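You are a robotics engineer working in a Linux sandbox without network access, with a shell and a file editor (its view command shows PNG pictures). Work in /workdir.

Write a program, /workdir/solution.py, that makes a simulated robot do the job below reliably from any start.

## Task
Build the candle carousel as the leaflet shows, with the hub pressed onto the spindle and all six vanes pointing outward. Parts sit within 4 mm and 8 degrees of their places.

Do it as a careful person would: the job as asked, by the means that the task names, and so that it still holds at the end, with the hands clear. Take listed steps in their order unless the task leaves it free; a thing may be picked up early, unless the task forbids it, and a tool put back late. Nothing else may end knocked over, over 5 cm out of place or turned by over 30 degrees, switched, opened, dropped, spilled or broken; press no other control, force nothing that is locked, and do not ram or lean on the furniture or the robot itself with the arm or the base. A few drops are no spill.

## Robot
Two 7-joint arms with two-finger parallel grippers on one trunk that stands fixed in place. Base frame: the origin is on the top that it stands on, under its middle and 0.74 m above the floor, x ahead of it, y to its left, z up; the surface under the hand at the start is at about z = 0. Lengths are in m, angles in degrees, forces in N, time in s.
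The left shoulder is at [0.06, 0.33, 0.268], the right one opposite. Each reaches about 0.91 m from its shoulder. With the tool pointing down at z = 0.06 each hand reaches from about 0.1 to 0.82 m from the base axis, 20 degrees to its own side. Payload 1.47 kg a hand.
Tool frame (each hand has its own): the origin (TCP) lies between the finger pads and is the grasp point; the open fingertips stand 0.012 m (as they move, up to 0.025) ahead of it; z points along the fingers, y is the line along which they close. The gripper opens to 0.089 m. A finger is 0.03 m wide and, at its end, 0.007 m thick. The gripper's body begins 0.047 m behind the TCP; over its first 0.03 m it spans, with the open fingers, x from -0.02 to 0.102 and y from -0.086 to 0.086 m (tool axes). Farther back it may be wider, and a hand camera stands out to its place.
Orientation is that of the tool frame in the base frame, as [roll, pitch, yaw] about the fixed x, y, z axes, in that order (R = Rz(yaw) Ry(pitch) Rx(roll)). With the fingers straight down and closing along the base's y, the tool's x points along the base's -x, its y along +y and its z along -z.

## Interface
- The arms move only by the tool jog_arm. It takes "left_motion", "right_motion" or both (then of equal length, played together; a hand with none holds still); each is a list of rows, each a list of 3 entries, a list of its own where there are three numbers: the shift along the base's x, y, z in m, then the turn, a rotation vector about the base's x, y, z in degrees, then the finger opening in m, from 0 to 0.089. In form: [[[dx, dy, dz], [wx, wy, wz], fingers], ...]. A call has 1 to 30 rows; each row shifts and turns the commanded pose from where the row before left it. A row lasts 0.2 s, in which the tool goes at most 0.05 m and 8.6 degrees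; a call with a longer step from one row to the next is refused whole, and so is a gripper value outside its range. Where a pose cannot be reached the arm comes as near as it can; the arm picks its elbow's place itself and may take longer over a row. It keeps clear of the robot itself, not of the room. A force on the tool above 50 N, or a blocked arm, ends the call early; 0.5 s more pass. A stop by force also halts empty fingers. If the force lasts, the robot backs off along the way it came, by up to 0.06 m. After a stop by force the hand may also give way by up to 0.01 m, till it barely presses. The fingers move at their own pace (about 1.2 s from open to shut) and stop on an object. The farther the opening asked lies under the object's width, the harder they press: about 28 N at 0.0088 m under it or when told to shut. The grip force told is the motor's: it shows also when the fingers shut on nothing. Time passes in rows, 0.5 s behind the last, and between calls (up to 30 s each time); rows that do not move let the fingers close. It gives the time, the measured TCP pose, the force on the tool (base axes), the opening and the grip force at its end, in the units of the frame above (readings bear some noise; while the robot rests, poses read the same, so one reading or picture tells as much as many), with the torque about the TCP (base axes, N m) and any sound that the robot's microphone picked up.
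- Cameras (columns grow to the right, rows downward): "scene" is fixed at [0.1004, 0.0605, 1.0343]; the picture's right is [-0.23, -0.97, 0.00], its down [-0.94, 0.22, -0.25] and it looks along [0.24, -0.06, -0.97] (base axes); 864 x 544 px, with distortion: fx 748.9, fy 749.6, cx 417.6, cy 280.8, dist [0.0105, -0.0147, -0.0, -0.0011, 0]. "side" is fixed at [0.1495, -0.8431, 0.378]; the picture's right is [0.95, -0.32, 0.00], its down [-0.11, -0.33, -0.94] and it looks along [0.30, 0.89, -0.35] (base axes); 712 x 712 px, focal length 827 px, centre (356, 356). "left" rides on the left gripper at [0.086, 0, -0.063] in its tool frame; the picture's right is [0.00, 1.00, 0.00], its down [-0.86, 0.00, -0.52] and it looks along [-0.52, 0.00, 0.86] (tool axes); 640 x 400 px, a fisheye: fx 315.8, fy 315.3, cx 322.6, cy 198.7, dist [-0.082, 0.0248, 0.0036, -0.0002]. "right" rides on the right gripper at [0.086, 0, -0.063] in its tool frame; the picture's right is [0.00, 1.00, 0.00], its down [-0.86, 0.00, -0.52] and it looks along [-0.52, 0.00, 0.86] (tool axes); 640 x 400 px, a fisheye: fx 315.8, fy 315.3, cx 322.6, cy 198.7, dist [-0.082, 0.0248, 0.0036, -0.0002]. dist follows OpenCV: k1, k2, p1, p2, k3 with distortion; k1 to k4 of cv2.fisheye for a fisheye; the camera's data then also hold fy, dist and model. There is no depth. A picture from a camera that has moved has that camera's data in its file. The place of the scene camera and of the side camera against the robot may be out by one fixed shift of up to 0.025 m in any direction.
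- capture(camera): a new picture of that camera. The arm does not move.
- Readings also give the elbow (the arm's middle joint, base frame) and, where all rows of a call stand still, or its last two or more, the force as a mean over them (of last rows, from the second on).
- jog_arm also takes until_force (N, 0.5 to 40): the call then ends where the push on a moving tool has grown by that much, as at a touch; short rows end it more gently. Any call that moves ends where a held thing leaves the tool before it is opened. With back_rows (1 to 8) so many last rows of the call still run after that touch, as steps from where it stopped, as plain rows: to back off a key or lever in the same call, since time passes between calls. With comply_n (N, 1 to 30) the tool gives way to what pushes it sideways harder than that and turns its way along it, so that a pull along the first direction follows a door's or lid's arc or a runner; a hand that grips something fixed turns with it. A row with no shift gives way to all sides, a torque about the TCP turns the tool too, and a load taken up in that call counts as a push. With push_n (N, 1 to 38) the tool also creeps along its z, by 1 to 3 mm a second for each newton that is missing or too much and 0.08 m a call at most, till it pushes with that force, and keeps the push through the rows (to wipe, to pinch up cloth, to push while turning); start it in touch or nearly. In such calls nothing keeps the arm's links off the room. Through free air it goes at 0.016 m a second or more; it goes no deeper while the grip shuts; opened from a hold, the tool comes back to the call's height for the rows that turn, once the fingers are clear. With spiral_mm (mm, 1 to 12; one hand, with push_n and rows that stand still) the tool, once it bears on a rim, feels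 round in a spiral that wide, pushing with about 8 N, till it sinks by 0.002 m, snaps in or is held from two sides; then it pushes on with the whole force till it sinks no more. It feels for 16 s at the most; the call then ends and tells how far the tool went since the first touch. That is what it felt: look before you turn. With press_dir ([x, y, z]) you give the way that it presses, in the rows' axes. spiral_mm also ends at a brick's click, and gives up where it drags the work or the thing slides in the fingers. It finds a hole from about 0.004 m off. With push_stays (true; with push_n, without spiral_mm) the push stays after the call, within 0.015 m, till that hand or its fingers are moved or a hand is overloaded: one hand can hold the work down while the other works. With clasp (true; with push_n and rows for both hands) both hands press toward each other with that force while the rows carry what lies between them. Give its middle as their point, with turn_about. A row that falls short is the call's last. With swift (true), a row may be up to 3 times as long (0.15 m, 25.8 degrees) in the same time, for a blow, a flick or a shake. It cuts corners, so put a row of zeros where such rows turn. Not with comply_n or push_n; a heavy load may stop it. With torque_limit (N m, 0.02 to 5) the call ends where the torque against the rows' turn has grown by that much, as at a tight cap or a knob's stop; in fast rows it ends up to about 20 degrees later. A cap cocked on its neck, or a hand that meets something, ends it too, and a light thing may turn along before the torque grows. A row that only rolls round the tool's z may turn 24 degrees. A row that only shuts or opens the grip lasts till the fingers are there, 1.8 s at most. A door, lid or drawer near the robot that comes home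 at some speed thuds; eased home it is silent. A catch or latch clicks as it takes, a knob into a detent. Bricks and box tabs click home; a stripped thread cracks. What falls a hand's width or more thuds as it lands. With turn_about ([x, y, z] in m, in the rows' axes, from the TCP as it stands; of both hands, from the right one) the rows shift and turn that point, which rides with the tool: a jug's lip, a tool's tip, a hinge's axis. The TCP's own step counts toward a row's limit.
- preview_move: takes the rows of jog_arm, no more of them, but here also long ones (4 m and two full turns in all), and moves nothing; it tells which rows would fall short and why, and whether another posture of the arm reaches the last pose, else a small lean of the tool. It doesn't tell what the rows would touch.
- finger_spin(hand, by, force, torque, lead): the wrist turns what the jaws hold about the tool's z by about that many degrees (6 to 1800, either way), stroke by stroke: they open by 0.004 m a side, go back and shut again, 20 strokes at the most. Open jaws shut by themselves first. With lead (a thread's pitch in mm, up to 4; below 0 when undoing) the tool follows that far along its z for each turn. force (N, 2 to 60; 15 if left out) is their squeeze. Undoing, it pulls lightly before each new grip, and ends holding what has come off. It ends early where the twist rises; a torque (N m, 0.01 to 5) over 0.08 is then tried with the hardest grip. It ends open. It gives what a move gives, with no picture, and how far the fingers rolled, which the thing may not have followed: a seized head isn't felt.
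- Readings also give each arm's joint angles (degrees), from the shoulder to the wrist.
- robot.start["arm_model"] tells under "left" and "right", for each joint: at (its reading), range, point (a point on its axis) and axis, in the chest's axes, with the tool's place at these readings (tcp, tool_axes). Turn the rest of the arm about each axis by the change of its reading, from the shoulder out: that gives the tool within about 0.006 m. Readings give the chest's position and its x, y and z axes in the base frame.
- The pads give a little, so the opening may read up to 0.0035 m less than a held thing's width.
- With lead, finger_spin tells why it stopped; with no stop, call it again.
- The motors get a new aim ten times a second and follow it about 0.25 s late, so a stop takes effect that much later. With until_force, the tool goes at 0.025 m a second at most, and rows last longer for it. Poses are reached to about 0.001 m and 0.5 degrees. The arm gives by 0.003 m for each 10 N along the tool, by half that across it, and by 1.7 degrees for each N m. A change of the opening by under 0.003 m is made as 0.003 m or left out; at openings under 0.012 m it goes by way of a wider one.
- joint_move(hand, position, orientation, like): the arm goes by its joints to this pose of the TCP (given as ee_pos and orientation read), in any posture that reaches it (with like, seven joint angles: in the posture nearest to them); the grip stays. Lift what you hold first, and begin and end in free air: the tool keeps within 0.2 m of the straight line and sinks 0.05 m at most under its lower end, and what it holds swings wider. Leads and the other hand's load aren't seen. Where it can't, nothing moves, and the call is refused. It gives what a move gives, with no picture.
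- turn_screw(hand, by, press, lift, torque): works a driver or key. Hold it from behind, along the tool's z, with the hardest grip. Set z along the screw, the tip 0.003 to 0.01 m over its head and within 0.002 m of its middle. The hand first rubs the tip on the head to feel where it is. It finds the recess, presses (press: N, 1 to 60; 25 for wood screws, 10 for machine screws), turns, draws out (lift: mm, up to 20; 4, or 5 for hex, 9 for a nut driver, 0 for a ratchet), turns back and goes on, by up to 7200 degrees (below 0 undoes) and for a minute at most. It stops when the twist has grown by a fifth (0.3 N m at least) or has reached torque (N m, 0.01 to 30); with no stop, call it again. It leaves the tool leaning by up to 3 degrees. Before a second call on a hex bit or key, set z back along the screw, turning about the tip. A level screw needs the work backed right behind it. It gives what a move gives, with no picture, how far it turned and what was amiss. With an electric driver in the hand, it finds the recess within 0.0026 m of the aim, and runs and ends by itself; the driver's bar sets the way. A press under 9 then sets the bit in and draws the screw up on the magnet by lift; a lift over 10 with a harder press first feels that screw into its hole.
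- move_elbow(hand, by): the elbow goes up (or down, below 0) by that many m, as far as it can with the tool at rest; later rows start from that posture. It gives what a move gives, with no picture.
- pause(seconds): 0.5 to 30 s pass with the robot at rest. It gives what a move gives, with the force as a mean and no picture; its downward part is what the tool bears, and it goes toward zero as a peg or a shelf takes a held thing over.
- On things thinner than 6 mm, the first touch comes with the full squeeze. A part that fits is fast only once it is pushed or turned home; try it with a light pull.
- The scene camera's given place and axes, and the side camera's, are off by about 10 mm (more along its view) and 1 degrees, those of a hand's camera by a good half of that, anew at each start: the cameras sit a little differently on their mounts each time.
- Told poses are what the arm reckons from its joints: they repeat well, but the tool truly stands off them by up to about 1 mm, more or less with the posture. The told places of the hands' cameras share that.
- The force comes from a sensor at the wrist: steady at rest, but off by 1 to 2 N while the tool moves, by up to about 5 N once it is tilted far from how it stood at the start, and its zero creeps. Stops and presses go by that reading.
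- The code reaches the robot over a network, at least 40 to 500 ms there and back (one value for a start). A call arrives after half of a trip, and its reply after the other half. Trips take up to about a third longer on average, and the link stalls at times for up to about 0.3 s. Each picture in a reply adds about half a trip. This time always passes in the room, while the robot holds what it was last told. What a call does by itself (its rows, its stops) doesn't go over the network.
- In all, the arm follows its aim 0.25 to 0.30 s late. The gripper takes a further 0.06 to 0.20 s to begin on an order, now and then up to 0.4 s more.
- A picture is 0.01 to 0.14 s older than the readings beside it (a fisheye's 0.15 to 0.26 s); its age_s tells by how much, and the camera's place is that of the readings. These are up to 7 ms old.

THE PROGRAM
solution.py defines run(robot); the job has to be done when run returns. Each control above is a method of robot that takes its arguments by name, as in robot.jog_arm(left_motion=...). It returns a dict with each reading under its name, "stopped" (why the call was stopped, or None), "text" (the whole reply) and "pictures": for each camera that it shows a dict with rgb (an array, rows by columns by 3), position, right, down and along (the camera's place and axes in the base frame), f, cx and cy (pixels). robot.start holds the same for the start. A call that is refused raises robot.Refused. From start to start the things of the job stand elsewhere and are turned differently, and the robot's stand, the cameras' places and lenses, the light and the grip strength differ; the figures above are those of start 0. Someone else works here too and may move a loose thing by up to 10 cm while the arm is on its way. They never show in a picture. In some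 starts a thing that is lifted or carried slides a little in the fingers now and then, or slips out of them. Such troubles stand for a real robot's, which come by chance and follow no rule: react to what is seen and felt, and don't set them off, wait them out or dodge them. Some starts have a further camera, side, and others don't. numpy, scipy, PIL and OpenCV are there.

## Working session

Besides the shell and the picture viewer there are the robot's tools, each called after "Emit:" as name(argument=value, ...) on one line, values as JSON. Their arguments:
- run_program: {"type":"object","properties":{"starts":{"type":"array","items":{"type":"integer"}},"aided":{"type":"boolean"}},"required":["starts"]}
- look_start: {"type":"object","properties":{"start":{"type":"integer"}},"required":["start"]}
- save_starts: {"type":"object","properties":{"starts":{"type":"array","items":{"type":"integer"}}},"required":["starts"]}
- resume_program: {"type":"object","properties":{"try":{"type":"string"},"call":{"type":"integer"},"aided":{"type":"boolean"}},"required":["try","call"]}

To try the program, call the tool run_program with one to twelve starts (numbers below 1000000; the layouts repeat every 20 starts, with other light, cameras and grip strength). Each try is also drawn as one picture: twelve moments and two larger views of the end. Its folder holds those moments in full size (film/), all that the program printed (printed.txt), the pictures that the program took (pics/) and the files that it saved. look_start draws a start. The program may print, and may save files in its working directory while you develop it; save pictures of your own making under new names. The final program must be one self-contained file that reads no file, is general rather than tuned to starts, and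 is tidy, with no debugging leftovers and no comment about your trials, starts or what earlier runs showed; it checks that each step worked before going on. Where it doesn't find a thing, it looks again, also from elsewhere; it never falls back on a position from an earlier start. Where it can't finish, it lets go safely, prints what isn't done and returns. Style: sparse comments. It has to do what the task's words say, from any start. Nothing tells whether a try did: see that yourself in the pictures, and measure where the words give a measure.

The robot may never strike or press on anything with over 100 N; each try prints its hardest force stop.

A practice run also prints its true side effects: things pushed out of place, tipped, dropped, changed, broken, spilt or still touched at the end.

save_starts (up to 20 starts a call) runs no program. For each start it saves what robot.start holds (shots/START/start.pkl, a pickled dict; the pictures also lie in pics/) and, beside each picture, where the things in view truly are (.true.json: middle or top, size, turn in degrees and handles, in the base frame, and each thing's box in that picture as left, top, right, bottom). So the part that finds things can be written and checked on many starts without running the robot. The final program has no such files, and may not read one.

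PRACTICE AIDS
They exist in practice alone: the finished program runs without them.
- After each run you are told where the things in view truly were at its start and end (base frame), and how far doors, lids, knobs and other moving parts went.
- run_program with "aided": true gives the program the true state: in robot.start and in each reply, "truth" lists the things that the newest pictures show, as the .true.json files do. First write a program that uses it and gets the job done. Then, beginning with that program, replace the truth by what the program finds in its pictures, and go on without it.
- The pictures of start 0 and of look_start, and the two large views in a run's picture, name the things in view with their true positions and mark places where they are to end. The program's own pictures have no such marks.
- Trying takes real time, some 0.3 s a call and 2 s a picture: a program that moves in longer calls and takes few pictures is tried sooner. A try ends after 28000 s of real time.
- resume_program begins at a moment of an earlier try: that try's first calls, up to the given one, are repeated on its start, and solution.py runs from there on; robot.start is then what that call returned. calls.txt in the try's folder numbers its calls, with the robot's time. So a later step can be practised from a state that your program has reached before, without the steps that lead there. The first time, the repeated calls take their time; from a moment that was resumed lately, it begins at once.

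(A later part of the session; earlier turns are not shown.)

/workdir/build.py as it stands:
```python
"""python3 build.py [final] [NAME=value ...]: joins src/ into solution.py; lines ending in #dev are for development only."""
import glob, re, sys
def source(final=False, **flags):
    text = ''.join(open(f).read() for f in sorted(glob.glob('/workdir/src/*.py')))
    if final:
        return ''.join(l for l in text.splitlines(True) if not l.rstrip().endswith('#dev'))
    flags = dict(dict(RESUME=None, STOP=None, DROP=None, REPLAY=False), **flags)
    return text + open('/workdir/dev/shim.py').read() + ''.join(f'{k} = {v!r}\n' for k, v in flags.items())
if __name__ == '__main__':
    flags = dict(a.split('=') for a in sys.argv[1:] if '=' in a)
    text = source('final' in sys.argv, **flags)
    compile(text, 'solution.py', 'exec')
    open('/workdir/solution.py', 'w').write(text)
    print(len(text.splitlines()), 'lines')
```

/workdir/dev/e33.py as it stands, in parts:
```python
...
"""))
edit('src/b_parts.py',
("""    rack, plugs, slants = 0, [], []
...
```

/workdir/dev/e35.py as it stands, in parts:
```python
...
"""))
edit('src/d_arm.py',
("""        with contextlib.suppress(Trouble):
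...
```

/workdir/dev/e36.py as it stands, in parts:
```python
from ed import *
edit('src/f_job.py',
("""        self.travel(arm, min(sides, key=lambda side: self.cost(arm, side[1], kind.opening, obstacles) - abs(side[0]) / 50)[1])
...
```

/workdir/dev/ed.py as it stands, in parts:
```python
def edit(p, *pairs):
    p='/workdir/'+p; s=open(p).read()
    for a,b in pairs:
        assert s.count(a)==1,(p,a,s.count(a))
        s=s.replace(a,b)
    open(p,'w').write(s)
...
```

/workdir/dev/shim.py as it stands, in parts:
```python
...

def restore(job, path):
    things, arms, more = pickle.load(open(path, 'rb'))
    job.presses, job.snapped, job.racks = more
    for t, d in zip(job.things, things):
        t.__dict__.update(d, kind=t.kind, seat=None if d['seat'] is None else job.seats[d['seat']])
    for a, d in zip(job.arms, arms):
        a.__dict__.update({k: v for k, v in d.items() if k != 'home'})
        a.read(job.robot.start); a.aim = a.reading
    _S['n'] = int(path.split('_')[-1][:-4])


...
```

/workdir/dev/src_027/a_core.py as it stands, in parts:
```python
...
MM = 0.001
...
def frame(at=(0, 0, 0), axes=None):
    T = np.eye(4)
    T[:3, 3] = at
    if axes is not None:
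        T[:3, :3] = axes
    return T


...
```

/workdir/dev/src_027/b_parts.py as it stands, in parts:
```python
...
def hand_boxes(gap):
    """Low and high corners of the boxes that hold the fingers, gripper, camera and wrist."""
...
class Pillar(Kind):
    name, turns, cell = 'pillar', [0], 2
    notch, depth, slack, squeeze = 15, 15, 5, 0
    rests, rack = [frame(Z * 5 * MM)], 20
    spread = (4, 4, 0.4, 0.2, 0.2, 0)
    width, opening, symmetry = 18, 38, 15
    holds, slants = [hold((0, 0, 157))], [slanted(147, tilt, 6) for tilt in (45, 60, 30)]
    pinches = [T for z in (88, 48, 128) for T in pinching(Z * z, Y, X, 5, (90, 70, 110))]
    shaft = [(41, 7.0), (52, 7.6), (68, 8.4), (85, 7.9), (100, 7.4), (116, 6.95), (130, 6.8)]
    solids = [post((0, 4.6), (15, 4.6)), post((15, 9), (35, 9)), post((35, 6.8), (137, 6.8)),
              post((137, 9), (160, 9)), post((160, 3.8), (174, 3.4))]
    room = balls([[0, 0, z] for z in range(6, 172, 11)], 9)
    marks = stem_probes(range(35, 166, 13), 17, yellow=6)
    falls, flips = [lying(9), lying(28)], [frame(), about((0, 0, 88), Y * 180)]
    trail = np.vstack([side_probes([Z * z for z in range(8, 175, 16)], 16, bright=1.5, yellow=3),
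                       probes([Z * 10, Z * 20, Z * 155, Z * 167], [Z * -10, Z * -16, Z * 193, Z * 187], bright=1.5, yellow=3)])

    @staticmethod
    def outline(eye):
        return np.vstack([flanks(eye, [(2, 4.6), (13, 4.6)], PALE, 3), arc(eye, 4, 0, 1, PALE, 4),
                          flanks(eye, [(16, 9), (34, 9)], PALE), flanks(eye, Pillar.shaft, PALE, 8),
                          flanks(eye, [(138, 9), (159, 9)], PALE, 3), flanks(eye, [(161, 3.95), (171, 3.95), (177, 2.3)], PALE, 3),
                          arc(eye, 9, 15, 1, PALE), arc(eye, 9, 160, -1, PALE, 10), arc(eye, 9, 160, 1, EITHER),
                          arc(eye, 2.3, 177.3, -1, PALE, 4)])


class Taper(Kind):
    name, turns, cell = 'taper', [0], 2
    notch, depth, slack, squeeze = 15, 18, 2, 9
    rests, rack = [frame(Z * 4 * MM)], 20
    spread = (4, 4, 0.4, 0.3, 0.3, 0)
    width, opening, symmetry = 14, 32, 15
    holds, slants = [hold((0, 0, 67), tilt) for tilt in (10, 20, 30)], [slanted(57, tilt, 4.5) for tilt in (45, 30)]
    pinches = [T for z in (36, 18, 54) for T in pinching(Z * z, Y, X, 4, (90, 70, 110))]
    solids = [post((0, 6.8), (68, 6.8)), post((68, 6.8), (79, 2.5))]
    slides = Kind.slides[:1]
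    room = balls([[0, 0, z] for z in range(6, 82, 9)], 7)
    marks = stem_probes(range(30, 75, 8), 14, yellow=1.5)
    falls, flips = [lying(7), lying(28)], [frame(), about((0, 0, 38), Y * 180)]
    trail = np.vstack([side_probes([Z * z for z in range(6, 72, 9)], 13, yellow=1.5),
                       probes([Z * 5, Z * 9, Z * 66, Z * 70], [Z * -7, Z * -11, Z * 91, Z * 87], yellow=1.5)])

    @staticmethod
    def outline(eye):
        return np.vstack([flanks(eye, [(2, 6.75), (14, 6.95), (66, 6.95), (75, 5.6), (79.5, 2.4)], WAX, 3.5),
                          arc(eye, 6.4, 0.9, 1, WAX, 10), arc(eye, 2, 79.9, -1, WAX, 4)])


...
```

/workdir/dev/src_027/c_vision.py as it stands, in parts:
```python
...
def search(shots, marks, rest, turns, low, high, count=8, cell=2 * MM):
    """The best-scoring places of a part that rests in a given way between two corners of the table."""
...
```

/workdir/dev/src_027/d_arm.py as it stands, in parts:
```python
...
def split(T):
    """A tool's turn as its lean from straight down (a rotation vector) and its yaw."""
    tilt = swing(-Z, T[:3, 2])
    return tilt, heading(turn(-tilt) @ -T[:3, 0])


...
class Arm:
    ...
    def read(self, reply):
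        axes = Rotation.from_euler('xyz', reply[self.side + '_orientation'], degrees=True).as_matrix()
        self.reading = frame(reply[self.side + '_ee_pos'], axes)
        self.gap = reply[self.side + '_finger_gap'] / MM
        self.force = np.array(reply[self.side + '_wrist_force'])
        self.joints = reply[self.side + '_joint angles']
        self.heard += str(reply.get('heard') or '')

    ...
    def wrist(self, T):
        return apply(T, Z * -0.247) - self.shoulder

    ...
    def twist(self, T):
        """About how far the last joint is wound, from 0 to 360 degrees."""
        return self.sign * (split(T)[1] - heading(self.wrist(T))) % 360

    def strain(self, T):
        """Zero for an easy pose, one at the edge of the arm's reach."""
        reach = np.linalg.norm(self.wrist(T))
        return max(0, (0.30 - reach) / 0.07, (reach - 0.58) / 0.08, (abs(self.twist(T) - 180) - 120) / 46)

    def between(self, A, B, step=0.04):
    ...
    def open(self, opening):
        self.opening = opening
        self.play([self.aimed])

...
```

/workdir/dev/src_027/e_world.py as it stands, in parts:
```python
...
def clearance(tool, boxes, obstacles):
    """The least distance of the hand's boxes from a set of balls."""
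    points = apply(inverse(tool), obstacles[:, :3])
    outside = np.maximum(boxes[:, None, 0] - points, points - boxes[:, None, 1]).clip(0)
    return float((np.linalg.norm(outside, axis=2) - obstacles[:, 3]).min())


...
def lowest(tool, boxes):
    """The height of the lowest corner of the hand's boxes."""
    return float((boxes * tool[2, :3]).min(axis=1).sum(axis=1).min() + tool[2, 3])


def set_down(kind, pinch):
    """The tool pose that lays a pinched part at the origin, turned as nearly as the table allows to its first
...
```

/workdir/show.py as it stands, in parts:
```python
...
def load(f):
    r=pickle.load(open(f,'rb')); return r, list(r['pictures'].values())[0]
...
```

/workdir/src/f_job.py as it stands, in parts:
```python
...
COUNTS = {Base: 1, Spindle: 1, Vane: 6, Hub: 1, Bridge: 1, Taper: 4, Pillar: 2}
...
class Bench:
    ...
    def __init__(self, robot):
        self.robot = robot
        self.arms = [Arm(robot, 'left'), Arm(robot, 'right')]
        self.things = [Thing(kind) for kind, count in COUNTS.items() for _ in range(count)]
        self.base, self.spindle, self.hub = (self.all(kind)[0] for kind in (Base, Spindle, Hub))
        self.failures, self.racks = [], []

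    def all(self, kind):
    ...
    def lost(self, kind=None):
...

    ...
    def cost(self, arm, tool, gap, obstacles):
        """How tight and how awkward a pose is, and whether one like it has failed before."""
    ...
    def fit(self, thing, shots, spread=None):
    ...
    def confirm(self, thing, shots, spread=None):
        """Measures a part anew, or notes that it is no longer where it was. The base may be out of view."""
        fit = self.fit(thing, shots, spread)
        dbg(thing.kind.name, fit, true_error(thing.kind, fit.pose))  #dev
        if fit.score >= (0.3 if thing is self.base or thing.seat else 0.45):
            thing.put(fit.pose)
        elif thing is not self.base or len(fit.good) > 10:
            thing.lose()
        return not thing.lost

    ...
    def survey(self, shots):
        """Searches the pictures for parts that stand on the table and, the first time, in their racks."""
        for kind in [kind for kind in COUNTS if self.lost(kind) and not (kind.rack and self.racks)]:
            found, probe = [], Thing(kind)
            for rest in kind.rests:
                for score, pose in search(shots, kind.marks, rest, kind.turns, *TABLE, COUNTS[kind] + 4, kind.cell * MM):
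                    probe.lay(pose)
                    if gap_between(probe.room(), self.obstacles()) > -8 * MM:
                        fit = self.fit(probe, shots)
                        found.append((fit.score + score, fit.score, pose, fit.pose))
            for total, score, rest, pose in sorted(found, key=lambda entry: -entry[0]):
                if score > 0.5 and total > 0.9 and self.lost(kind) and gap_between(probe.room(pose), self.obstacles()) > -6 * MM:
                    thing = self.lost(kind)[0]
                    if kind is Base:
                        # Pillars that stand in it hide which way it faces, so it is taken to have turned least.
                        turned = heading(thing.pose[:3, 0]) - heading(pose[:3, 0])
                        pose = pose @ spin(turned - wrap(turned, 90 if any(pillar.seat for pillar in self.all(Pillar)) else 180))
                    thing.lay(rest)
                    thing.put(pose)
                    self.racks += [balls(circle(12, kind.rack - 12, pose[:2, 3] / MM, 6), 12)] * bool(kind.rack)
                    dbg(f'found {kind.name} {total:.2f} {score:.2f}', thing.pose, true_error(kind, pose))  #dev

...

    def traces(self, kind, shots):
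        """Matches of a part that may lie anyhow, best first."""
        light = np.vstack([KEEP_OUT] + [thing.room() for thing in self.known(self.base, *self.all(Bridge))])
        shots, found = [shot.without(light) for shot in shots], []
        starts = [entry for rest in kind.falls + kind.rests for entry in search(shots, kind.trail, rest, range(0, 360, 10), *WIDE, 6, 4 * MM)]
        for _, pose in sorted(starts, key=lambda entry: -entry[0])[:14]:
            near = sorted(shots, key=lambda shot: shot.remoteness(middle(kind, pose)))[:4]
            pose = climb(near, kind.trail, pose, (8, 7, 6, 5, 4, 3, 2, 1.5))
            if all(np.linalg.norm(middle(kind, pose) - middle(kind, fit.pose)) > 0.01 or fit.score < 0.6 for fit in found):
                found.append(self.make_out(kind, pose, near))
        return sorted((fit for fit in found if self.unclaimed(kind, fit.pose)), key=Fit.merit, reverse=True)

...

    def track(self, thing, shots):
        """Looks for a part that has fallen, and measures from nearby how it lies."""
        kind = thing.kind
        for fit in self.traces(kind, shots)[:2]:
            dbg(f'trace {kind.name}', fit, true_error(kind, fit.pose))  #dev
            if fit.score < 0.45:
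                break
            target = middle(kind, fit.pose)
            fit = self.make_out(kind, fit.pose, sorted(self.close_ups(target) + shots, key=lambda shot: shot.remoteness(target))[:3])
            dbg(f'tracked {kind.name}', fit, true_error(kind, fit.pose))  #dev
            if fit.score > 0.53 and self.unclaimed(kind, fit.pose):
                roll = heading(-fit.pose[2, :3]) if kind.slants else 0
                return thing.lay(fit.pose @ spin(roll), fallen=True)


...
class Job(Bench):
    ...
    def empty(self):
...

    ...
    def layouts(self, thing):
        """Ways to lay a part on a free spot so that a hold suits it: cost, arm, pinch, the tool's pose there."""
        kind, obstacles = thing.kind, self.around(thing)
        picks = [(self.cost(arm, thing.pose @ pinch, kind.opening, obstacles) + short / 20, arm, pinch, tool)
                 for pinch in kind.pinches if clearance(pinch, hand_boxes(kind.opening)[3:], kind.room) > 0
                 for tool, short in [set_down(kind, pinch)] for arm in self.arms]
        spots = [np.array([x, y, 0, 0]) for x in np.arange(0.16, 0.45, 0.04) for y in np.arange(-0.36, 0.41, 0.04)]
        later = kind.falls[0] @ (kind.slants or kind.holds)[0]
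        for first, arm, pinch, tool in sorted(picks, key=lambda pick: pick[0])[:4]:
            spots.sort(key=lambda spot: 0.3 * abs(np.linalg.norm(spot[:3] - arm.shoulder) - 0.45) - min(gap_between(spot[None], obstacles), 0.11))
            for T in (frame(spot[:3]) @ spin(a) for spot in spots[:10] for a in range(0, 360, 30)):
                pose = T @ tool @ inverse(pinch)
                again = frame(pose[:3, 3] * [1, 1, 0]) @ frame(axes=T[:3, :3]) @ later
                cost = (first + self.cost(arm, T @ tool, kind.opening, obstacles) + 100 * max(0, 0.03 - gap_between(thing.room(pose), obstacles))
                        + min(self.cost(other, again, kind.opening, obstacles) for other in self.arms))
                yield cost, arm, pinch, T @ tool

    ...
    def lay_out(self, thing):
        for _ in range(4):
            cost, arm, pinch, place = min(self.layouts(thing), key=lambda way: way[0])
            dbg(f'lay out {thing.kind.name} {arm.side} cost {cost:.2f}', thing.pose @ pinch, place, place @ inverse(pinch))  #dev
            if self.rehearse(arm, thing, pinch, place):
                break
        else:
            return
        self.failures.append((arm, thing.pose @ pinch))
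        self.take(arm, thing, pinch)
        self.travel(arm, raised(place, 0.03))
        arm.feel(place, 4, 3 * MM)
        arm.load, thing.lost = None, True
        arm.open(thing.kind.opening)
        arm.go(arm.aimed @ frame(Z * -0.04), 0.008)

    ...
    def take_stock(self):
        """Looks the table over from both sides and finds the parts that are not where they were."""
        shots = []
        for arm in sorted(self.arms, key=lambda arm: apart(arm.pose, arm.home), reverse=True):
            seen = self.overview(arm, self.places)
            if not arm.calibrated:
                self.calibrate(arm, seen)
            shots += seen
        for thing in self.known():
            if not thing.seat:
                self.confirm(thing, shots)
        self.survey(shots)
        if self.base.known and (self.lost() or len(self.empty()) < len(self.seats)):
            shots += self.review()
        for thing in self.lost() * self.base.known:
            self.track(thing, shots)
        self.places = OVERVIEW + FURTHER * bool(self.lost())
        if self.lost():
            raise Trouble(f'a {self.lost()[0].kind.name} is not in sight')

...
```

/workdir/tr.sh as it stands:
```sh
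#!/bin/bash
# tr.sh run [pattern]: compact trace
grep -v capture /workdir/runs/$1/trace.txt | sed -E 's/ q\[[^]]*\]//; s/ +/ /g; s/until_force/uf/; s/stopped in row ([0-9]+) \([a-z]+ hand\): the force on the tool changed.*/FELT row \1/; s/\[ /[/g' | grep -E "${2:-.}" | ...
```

```bash
cd /workdir; grep -h 'found \(bridge\|hub\)' runs/0[12]*/trace.txt | awk '{print $2,$4}' | sort -k1,1 -k2,2n | awk '{c[$1]++; if(c[$1]<=14) printf "%s ", $0}'; echo; W=250 ./tr.sh 027_start166 'tracked|lay out|plan taper' | tail -7 | sed -E 's/x \[[^]]*\] ?//' | cut -c1-150; cat dev/t27.py; cd dev; cat > e37.py <<'EOF'
from ed import *
edit('src/f_job.py',
("""        picks = [(self.cost(arm, thing.pose @ pinch, kind.opening, obstacles) + short / 20, arm, pinch, tool)
                 for pinch in kind.pinches if clearance(pinch, hand_boxes(kind.opening)[3:], kind.room) > 0
                 for tool, short in [set_down(kind, pinch)] for arm in self.arms]
""","""        # Off its middle, one finger fits into a narrow gap beside the part and draws it out as it shuts.
        play = ((kind.opening - kind.width) / 2 - 2) * MM
        pinches = [(abs(side), pinch @ frame(Y * side * play)) for pinch in kind.pinches for side in (0, -1, 1)
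                   if clearance(pinch, hand_boxes(kind.opening)[3:], kind.room) > 0]
        picks = [(self.cost(arm, thing.pose @ pinch, kind.opening, obstacles) + extra + short / 20, arm, pinch, tool)
                 for extra, pinch in pinches if lowest(thing.pose @ pinch, hand_boxes(kind.opening)) > -3 * MM
                 for tool, short in [set_down(kind, pinch)] for arm in self.arms]
"""),
("""            cost, arm, pinch, place = min(self.layouts(thing), key=lambda way: way[0])
""","""            cost, arm, pinch, place = min(self.layouts(thing), key=lambda way: way[0], default=(0, None, None, None))
            if not arm:
                return
"""),
("""    def traces(self, kind, shots):
        \"\"\"Matches of a part that may lie anyhow, best first.\"\"\"
""","""    def traces(self, kind, shots, seats):
        \"\"\"Matches of a part that may lie anyhow or stand askew at one of the seats, best first.\"\"\"
"""),
("""        for _, pose in sorted(starts, key=lambda entry: -entry[0])[:14]:
""","""        for pose in [pose for _, pose in sorted(starts, key=lambda entry: -entry[0])[:14]] + [seat.pose for seat in seats]:
"""),
("""    def track(self, thing, shots):""","""    def track(self, thing, shots, seats):"""),
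("""self.traces(kind, shots)[:2]""","""self.traces(kind, shots, seats)[:2]"""),
("""            self.track(thing, shots)
""","""            self.track(thing, shots, [seat for seat in self.empty() if seat.kind is thing.kind and seat.support is self.base])
"""),
("""        if fit.score >= (0.3 if thing is self.base or thing.seat else 0.45):
""","""        if fit.score >= (0.3 if thing is self.base or thing.seat else 0.37 if thing.fallen else 0.45):
"""))
edit('src/b_parts.py',
("for z in (88, 48, 128) for T","for z in (88, 48, 128, 15, 160) for T"),
("for z in (36, 18, 54) for T","for z in (36, 18, 54, -4, 76) for T"))
edit('src/d_arm.py',
("""        reach = np.linalg.norm(self.wrist(T))
        return max(0, (0.30 - reach) / 0.07, (reach - 0.58) / 0.08, (abs(self.twist(T) - 180) - 120) / 46)
""","""        wrist = self.wrist(T)
        reach = np.linalg.norm(wrist)
        return max(0, (0.30 - reach) / 0.07, (reach - 0.58) / 0.08, (0.05 - wrist[0]) / 0.07, (abs(self.twist(T) - 180) - 120) / 46)
"""))
EOF
PYTHONPATH=. python3 e37.py; cd ..; python3 build.py
```

```text
bridge 0.62 bridge 0.63 bridge 0.64 bridge 0.64 bridge 0.64 bridge 0.64 bridge 0.65 bridge 0.65 bridge 0.66 bridge 0.71 bridge 0.73 bridge 0.78 bridge 0.80 bridge 0.83 hub 0.77 hub 0.80 hub 0.82 hub 0.84 hub 0.87 hub 0.87 hub 0.87 hub 0.87 hub 0.88 hub 0.88 hub 0.89 hub 0.89 hub 0.89 hub 0.89 
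 lay out taper left cost 7.96 [281.64 92.32 30.52] yaw 28.4 lean [9.51 -17.57] [285.14 208.9 31.24] yaw -120.0 lean [-17.32 10. ] [261.25 167.52 8.5 ]
 lay out taper left cost 8.11 [302.34 103.52 30.51] yaw -151.6 lean [-9.52 17.61] [286.64 251.49 31.24] yaw -120.0 lean [-17.32 10. ] [298.75 272.48 8
 plan taper right cost 11.56 [268.28 85.21 30.01] yaw 28.3 lean [21.21 -39.43] [247.48 58.73 84.62] yaw 156.0 lean [-18.58 -41.07]
 lay out taper left cost 8.00 [281.39 92.27 30.32] yaw -151.7 lean [9.36 -17.41] [328.9 154.86 31.24] yaw -30.0 lean [10. 17.32] [287.52 178.75 8.5 ] 
 lay out taper right cost 8.04 [281.39 92.27 30.32] yaw -151.7 lean [9.36 -17.41] [248.9 165.14 31.24] yaw 30.0 lean [-10. 17.32] [207.52 141.25 8.5 ]
 lay out taper right cost 8.19 [313.09 109.32 30.17] yaw 28.3 lean [9.36 -17.41] [292.86 222.28 31.24] yaw 60.0 lean [17.32 -10. ] [298.75 232.48 8.5 
 lay out taper right cost 8.09 [302.12 103.42 30.22] yaw -151.7 lean [-9.58 17.82] [233.36 188.51 31.24] yaw 60.0 lean [17.32 -10. ] [221.25 167.52 8.
"""Plan from a saved state: python3 t27.py run [state]"""
from plan import *
import time
g['dbg']=lambda *a:None
for run in sys.argv[1:]:
    run,_,n=run.partition(':'); st=sorted((int(f.split('_')[-1][:-4]),f) for f in glob.glob(f'/workdir/runs/{run}/state_*.pkl')); st=[s for s in st if not n or s[0]<=int(n)][-1]
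    job=Job(Replay(run)); restore(job,st[1])
    for a in job.arms: a.reading=a.aim=a.home; a.reaches=lambda keys: True
    job.use=lambda arm: None
    t0=time.time(); cost,thing,seat,arm,h,turned=job.choose(job.due()); K=thing.kind
    print(run,st[0],K.name,f'direct {arm.side} {cost:.1f} pick {job.cost(arm,thing.pose@h,K.opening,job.around(thing)):.1f} tilt {np.linalg.norm(split(thing.pose@h)[0]):.0f} {time.time()-t0:.0f}s',end=' | ')
    for _ in range(2):
        cost,arm,pinch,place=min(job.layouts(thing),key=lambda w:w[0]); P=place@inverse(pinch); ok=job.rehearse(arm,thing,pinch,place)
        print(f'lay {arm.side} {cost:.1f} pinch {[i for i,p in enumerate(K.pinches) if p is pinch]} tilt {np.linalg.norm(split(thing.pose@pinch)[0]):.0f}->{np.linalg.norm(split(place)[0]):.0f} lean {lean(P):.0f}',np.round(middle(K,P)[:2],2),ok,f'{time.time()-t0:.0f}s')
        if ok: break
1957 lines
```

```bash
cd /workdir/dev; cat > e38.py <<'EOF'
from ed import *
edit('src/f_job.py',
("""                 for extra, pinch in pinches if lowest(thing.pose @ pinch, hand_boxes(kind.opening)) > -3 * MM
                 for tool, short in""","""                 for extra, pinch in pinches for tool, short in"""),
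("""            cost, arm, pinch, place = min(self.layouts(thing), key=lambda way: way[0], default=(0, None, None, None))
            if not arm:
                return
""","""            cost, arm, pinch, place = min(self.layouts(thing), key=lambda way: way[0])
"""),
("""        \"\"\"Searches the pictures for parts that stand on the table and, the first time, in their racks.\"\"\"
        for kind in [kind for kind in COUNTS if self.lost(kind) and not (kind.rack and self.racks)]:
""","""        \"\"\"Searches the pictures for parts that stand on the table and, the first time, in their racks.
        A part that keeps going astray may not lie flat, and is left to the closer search.\"\"\"
        for kind in [kind for kind in COUNTS if self.lost(kind) and not (kind.rack and self.racks)]:
            self.surveyed.append(kind)
            if kind is not Base and self.surveyed.count(kind) > 3:
                continue
"""),
("""        self.failures, self.racks = [], []
""","""        self.failures, self.racks, self.surveyed = [], [], []
"""))
EOF
PYTHONPATH=. python3 e38.py; cd ..; python3 build.py; cd dev; python3 t27.py 027_start166 027_start168 027_start171
```

```text
1958 lines
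027_start166 647 taper direct right 10.7 pick 9.9 tilt 45 1s | lay left 3.2 pinch [] tilt 20->20 lean 90 [0.32 0.16] True 3s
027_start168 383 hub direct right 63.0 pick 62.4 tilt 75 0s | lay left 1.7 pinch [] tilt 23->74 lean 6 [0.16 0.08] True 8s
027_start171 115 bridge direct right 0.9 pick 0.1 tilt 0 0s | lay left 0.0 pinch [] tilt 20->20 lean 0 [0.36 0.4 ] True 2s
```

```bash
cd /workdir; python3 - <<'EOF'
s=open('dev/shim.py').read()
s=s.replace("""def restore(job, path):
""","""def restore(job, path):
    path = min(path.split(','), key=lambda p: sum(np.abs(np.array(d['joints']) - a.joints).sum() for a, d in zip(job.arms, pickle.load(open(p, 'rb'))[1])))
""")
open('dev/shim.py','w').write(s)
EOF
for s in 166 167 171; do ls runs/027_start$s/state_* | sed 's/.*_//; s/.pkl//' | sort -n | tr '\n' ' '; grep -n -m1 -B1 "DEV DROP" runs/027_start$s/trace.txt | cut -c1-30 | head -1; done; grep -m2 'left the tool' runs/027_start166/trace.txt | cut -c1-20
```

```text
48 72 94 116 180 210 231 260 282 349 391 433 476 519 562 605 647 160-  #136 t267 jog r 8r  p[36
47 69 91 113 178 234 291 346 401 454 507 563 619 158-  #133 t248 jog r 7r  p[34
46 71 93 115 159-  #135 t216 jog r 10r  p[2
  #295 t567 jog l 18
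Setback: stopped in 
```

```bash
cd /workdir; R=/workdir/runs/027_start; python3 build.py RESUME=${R}166/state_349.pkl,${R}167/state_178.pkl,${R}171/state_115.pkl STOP=9
```

```text
1959 lines
```

Emit:
resume_program(try="027_start166", call=349, aided=true)

```text
start 166: the program ran to its end; ended at 1397 s after 384 calls; force stops 0; side effects: none; picture: runs/028_start166/film.png
truly, at the start (base frame, m): carousel base middle [0.317, -0.017, 0.02], turned -99.0 degrees; pillar middle [0.44, 0.385, 0.094], turned -90.0 degrees; pillar middle [0.44, 0.335, 0.094], turned -90.0 degrees; beeswax taper middle [0.44, 0.28, 0.044], turned -90.0 degrees; beeswax taper middle [0.44, 0.238, 0.044], turned -90.0 degrees; beeswax taper middle [0.44, 0.196, 0.044], turned -90.0 degrees; beeswax taper middle [0.44, 0.154, 0.044], turned -90.0 degrees; tree spindle middle [0.295, 0.35, 0.114], turned -90.0 degrees; top bridge middle [0.235, 0.201, 0.006], turned -31.0 degrees; vane middle [0.273, -0.206, 0.026], turned -90.0 degrees; vane middle [0.335, -0.206, 0.026], turned -90.0 degrees; vane middle [0.397, -0.206, 0.026], turned -90.0 degrees; vane middle [0.273, -0.348, 0.026], turned -90.0 degrees; vane middle [0.335, -0.348, 0.026], turned -90.0 degrees; vane middle [0.397, -0.348, 0.026], turned -90.0 degrees; vane hub middle [0.131, 0.059, 0.021], turned -91.0 degrees
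truly, at the end (base frame, m): carousel base middle [0.317, -0.017, 0.02], turned -99.0 degrees; pillar middle [0.327, 0.044, 0.096], turned -147.0 degrees; pillar middle [0.307, -0.078, 0.096], turned -141.0 degrees; beeswax taper middle [0.365, -0.083, 0.062], turned -160.0 degrees; beeswax taper middle [0.269, 0.049, 0.062], turned 45.0 degrees; beeswax taper middle [0.25, -0.064, 0.062], turned 142.0 degrees; beeswax taper middle [0.384, 0.031, 0.062], turned -39.0 degrees; tree spindle middle [0.317, -0.017, 0.116], turned -141.0 degrees; top bridge middle [0.317, -0.017, 0.172], turned 81.0 degrees; vane middle [0.327, 0.048, 0.225], turned 82.0 degrees; vane middle [0.258, -0.041, 0.225], turned -158.0 degrees; vane middle [0.369, -0.056, 0.225], turned -38.0 degrees; vane middle [0.378, 0.008, 0.224], turned 22.0 degrees; vane middle [0.309, -0.081, 0.225], turned -98.0 degrees; vane middle [0.267, 0.023, 0.225], turned 142.0 degrees; vane hub middle [0.318, -0.017, 0.223], turned -98.0 degrees
Setback: no hand could bring the taper to its place as it lay
Setback: a vane is not on its seat
The carousel is built.
calls 733 pics 86 wall 873 cpu 60
```

Emit:
resume_program(try="027_start167", call=178, aided=true)

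```text
start 167: the program ran to its end; ended at 1453 s after 655 calls; force stops 1, the hardest at 59 N; side effects: none; picture: runs/029_start167/film.png
truly, at the start (base frame, m): carousel base middle [0.375, -0.009, 0.02], turned -97.0 degrees; pillar middle [0.44, 0.385, 0.094], turned -90.0 degrees; pillar middle [0.44, 0.335, 0.094], turned -90.0 degrees; beeswax taper middle [0.44, 0.28, 0.044], turned -90.0 degrees; beeswax taper middle [0.44, 0.238, 0.044], turned -90.0 degrees; beeswax taper middle [0.44, 0.196, 0.044], turned -90.0 degrees; beeswax taper middle [0.44, 0.154, 0.044], turned -90.0 degrees; tree spindle middle [0.295, 0.35, 0.114], turned -90.0 degrees; top bridge middle [0.321, 0.258, 0.006], turned 1.0 degrees; vane middle [0.273, -0.206, 0.026], turned -90.0 degrees; vane middle [0.335, -0.206, 0.026], turned -90.0 degrees; vane middle [0.397, -0.206, 0.026], turned -90.0 degrees; vane middle [0.273, -0.348, 0.026], turned -90.0 degrees; vane middle [0.335, -0.348, 0.026], turned -90.0 degrees; vane middle [0.397, -0.348, 0.026], turned -90.0 degrees; vane hub middle [0.168, 0.132, 0.021], turned -97.0 degrees
truly, at the end (base frame, m): carousel base middle [0.375, -0.009, 0.02], turned -97.0 degrees; pillar middle [0.383, 0.052, 0.096], turned -142.0 degrees; pillar middle [0.368, -0.071, 0.096], turned -142.0 degrees; beeswax taper middle [0.44, 0.041, 0.062], turned -22.0 degrees; beeswax taper middle [0.325, 0.056, 0.062], turned 172.0 degrees; beeswax taper middle [0.311, -0.06, 0.062], turned 143.0 degrees; beeswax taper middle [0.426, -0.074, 0.062], turned -38.0 degrees; tree spindle middle [0.376, -0.009, 0.116], turned -142.0 degrees; top bridge middle [0.376, -0.009, 0.172], turned -97.0 degrees; vane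 middle [0.361, -0.072, 0.225], turned -104.0 degrees; vane middle [0.439, 0.009, 0.224], turned 16.0 degrees; vane middle [0.315, -0.028, 0.225], turned -164.0 degrees; vane middle [0.392, 0.053, 0.225], turned 76.0 degrees; vane middle [0.424, -0.054, 0.224], turned -44.0 degrees; vane middle [0.33, 0.035, 0.225], turned 136.0 degrees; vane hub middle [0.377, -0.009, 0.223], turned -104.0 degrees
Setback: the bridge is not where it was
Setback: the bridge is not where it was
Setback: the bridge is not where it was
Setback: the bridge is not where it was
Setback: a taper is not on its seat
Setback: stopped in row 23 (left hand): the force on the tool passed its limit at 59 N (the readings are from after the stop); the commanded pose is now the measured one
The carousel is built.
calls 833 pics 159 wall 1091 cpu 84
```

```bash
cd /workdir; f() { W=300 ./tr.sh $1 "$2" | sed -E 's/x \[[^]]*\] ?//; s/\(1 is at the shoulder\)//' | cut -c1-${3:-160}; }; echo 166; f 028_start166 'Setback|seated vane' | grep -B7 -A7 'vane is not on' | sed -E 's/\[[^]]*\] yaw [-0-9.]+ lean \[[^]]*\]//' | cut -c1-120; echo 167;  f 029_start167 . 250 | grep -v 'seated [pvsbh]' | awk '/taper is not on/{print p1; print p2; print p3; print p4; c=1} {p1=p2;p2=p3;p3=p4;p4=$0} c' | awk '{print} /Setback: stopped/{exit}' | cut -c1-190
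```

```text
166
 seated vane: score 0.92 n 65  [-0.44 0.92 0.08 0.64 1.83 -0.1 ] TRUE[-0.5 0.1 0.1] yaw 21.0 tilt 3
 seated vane: score 0.71 n 209  [0.47 -0.51 -0.13 -3.5 1.5 -1.58] TRUE[-0.2 0.2 0.2] yaw 21.0 tilt 3
 seated vane: score 0.81 n 231  [0.59 0.35 -0.48 -2.48 0.63 -2.28] TRUE[-1.1 0.5 0. ] yaw 81.0 tilt 3
 seated vane: score 0.84 n 237  [-0.59 1.49 -0.26 -1.01 -2.84 -2.2 ] TRUE[-1.5 0.2 0.1] yaw 141.0 tilt 3
 seated vane: score 0.85 n 240  [-2.01 0.88 5.83 3.42 -5.09 -1.99] TRUE[-1.6 0.2 0.8] yaw -159.0 tilt 6
 seated vane: score 0.79 n 231  [-0.78 -0.17 -0.45 2.64 0.92 -2.16] TRUE[-0.2 -0.7 0.3] yaw -99.0 tilt 3
 seated vane: score 0.75 n 210  [-0.28 -0.61 -0.12 0.52 3.15 -2.01] TRUE[-0.5 -0.5 0.3] yaw -39.0 tilt 3
Setback: a vane is not on its seat
 seated vane: score 0.67 n 197  [0.45 -0.53 -0.13 -3.56 1.54 -1.55] TRUE[-0.3 0.3 0.4] yaw 21.0 tilt 3
 seated vane: score 0.81 n 230  [0.68 0.24 -0.53 -2.62 0.5 -2.13] TRUE[-1.2 0.5 0.1] yaw 81.0 tilt 3
 seated vane: score 0.80 n 226  [-0.66 1.28 -0.1 -1.56 -2.66 -2.16] TRUE[-1.7 0.1 0.2] yaw 141.0 tilt 3
 seated vane: score 0.81 n 230  [-2.06 0.79 5.83 3.45 -5.11 -2.1 ] TRUE[-1.8 0.3 0.9] yaw -159.0 tilt 6
 seated vane: score 0.73 n 213  [-0.8 -0.24 -0.6 2.59 0.8 -2.06] TRUE[-0.3 -0.7 0.4] yaw -99.0 tilt 3
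 seated vane: score 0.70 n 196  [-0.2 -0.82 -0.23 0.45 3.21 -2.01] TRUE[-0.6 -0.6 0.4] yaw -39.0 tilt 3
 seated vane: score 0.88 n 65  [-1.12 -0.41 -0.24 -0.46 -2.21 0.35] TRUE[-0.8 -0.9 1. ] yaw -158.0 tilt 3
167
 seated taper: score 0.78 n 91 [311.35 -59.43 23.32] yaw -127.2 lean [-0.26 0.42] [0.15 0.34 1.32 -0.3 0.44 -0. ] TRUE[0.6 0.8 1.3] yaw 143.0 tilt 0
 seated taper: score 0.81 n 79 [426.78 -74.7 23.2 ] yaw 52.8 lean [-0.67 -0.38] [0.54 -0.29 1.18 -0.71 -0.36 0. ] TRUE[0.5 -0.2 1.2] yaw -38.0 tilt 0
 seated taper: score 0.75 n 86 [441.37 40.41 21.81] yaw 68.1 lean [-0.23 0.34] [0.49 -0.22 -0.31 -0.27 0.35 -0. ] TRUE[1.6 -0.4 -0.2] yaw -22.0 tilt 0
 wheel 2 [0.19 0.91 -0. ] [0.2 0.18 0.17 0.17 0.19 0.19 0.2 0.17 0.16 0.18 0.17 0.23 0.42 0.73 0.98 1.28 1.36 0.96 0.47 0.21 0.18 0.17 0.18 0.2 0.23 0.25 0.26 0.27 0.26 0.24]
Setback: a taper is not on its seat
 #725 t1266 jog l 4r p[439.8 55.1 360.2] o[-179.8 20. 45.1] F[0.6 -0.8 -0.6] gap 88.8/0 e0.56 
 #727 t1269 jog l 7r p[305.5 30.7 331.6] o[-179.8 -7.1 80. ] F[0.4 -0.6 -0.6] gap 88.4/0 e0.56 
 #730 t1272 jog l 10r p[349.7 212.5 325.1] o[179.9 0.1 10. ] F[0.6 -0.7 -0.5] gap 88.4/0 e0.54 
 #733 t1276 jog l 13r p[345.1 213.4 322.9] o[179.9 3. -80.3] F[0.6 -0.8 -0.4] gap 88.8/0 e0.53 
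 #736 t1280 jog l 10r p[292. 208.9 326.2] o[-179.8 0.1 -145.1] F[0.6 -0.6 -0.5] gap 88.8/0 e0.48 
 #739 t1284 jog l 13r p[390.3 481.3 360.4] o[-179.8 0. -49.9] F[0.4 -0.4 -0.3] gap 88.8/0 e0.52 
 #740 t1286 mov l 0r {'hand': 'left', 'by': 0.3} p[390.1 479.7 359.5] o[-179.9 0.1 -50. ] F[0.1 -0.4 -0.5] gap 88.4/0 e0.56 left hand out of reach, approached as far as the arm can: row 1
 #742 t1291 jog r 18r p[304.7 -30. 334.1] o[179.9 -6.7 -80.1] F[0.3 -0.5 -0.7] gap 88.8/0 e0.42 
 #745 t1294 jog r 10r p[349.3 -212.5 326.1] o[-179.9 0.1 -10.3] F[0.2 -0.1 -0.5] gap 88.8/0 e0.50 
 #748 t1298 jog r 13r p[344.3 -212.6 323. ] o[-179.8 3.1 80.1] F[0.4 -0.4 -0.7] gap 88.8/0 e0.53 
 #751 t1302 jog r 10r p[291.6 -209.4 326.4] o[-179.9 -0.2 145.1] F[0.2 -0.2 -0.6] gap 88.8/0 e0.51 
 base: score 0.61 n 120 [376.15 -9.7 0.1 ] yaw 82.7 lean [-0. 0.01] TRUE[1.2 -0.7 0.1] yaw -97.0 tilt 0
 #754 t1305 jog r 8r p[310.9 54.9 316. ] o[179.8 19.8 135. ] F[0.3 -0.2 -1.1] gap 88.8/0 e0.56 
 #757 t1312 jog r 25r p[440.7 -75. 316. ] o[179.9 20.1 -45.2] F[0.1 -0.2 -0.3] gap 88.8/0 e0.56 
 #760 t1316 jog r 14r p[389.8 -481.2 360.1] o[-179.9 -0.1 49.9] F[0. 0. -0.9] gap 88.8/0 e0.56 
 #762 t1320 jog l 15r p[296.8 -56.2 315.7] o[-179.8 20. -150. ] F[0.6 -0.8 -0.4] gap 88.4/0 e0.56 
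 #765 t1327 jog l 26r p[439.2 53.7 315.4] o[-180. 20.2 45. ] F[0.4 -0.8 -0.5] gap 88.4/0 e0.56 
 base: score 0.61 n 389 [375.99 -9.68 -0.29] yaw 82.8 lean [0.07 -0.04] TRUE[1. -0.7 -0.3] yaw -97.0 tilt 0
 seated taper: score 0.67 n 85 [325.43 54.94 26.82] yaw 82.8 lean [-1.19 0.26] [-0.32 -0.18 5.07 -1.26 0.3 -0. ] TRUE[0.6 -0.2 4.8] yaw 172.0 tilt 0
 seated taper: score 0.75 n 84 [311.27 -59.43 22.29] yaw -127.2 lean [-0.15 0.57] [0.11 0.5 0.69 -0.22 0.61 -0. ] TRUE[0.7 0.7 0.3] yaw 143.0 tilt 0
 seated taper: score 0.70 n 68 [426.95 -74.25 22.03] yaw 52.8 lean [-0.28 -0.31] [0.75 0.27 0.37 -0.35 -0.27 -0. ] TRUE[0.7 -0.1 0. ] yaw -38.0 tilt 0
 seated taper: score 0.80 n 85 [440.95 40.61 21.16] yaw 68.1 lean [-0.24 0.93] [0.16 0.09 -0.65 -0.31 0.97 -0. ] TRUE[1.6 -0.2 -0.8] yaw -22.0 tilt 0
 wheel 0 [0.5 0.84 -0. ] [0.18 0.17 0.17 0.18 0.17 0.17 0.16 0.17 0.18 0.16 0.21 0.44 0.76 1.01 1.41 1.5 1.07 0.43 0.19 0.17 0.17 0.19 0.23 0.25 0.25 0.26 0.26 0.25 0.23 0.21]
 trace taper: score 0.54 n 101 [328.41 56.87 100.09] yaw -127.3 lean [-4.31 11.72] TRUE[-4.7 -2.1 -1. ] yaw 172.0 tilt 0
 #768 t1343 jog l 11r p[319.9 56.9 203.5] o[179.9 3. 90.3] F[0.4 -1. -0.1] gap 88.8/0 e0.52 
 #771 t1349 jog l 19r p[322.8 52.9 204.5] o[179.9 3.3 -0.3] F[0.4 -0.7 -0.5] gap 88.8/0 e0.56 
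 #774 t1355 jog l 23r p[324.7 41. 242.8] o[-175.3 2.1 -120.1] F[0. -0.3 3.2] gap 89.2/1 e0.56 stops so far: 1, the hardest at 59 N stopped in row 23 (left hand): the force on the tool passed
Setback: stopped in row 23 (left hand): the force on the tool passed its limit at 59 N (the readings are from after the stop); the commanded pose is now the measured one
```

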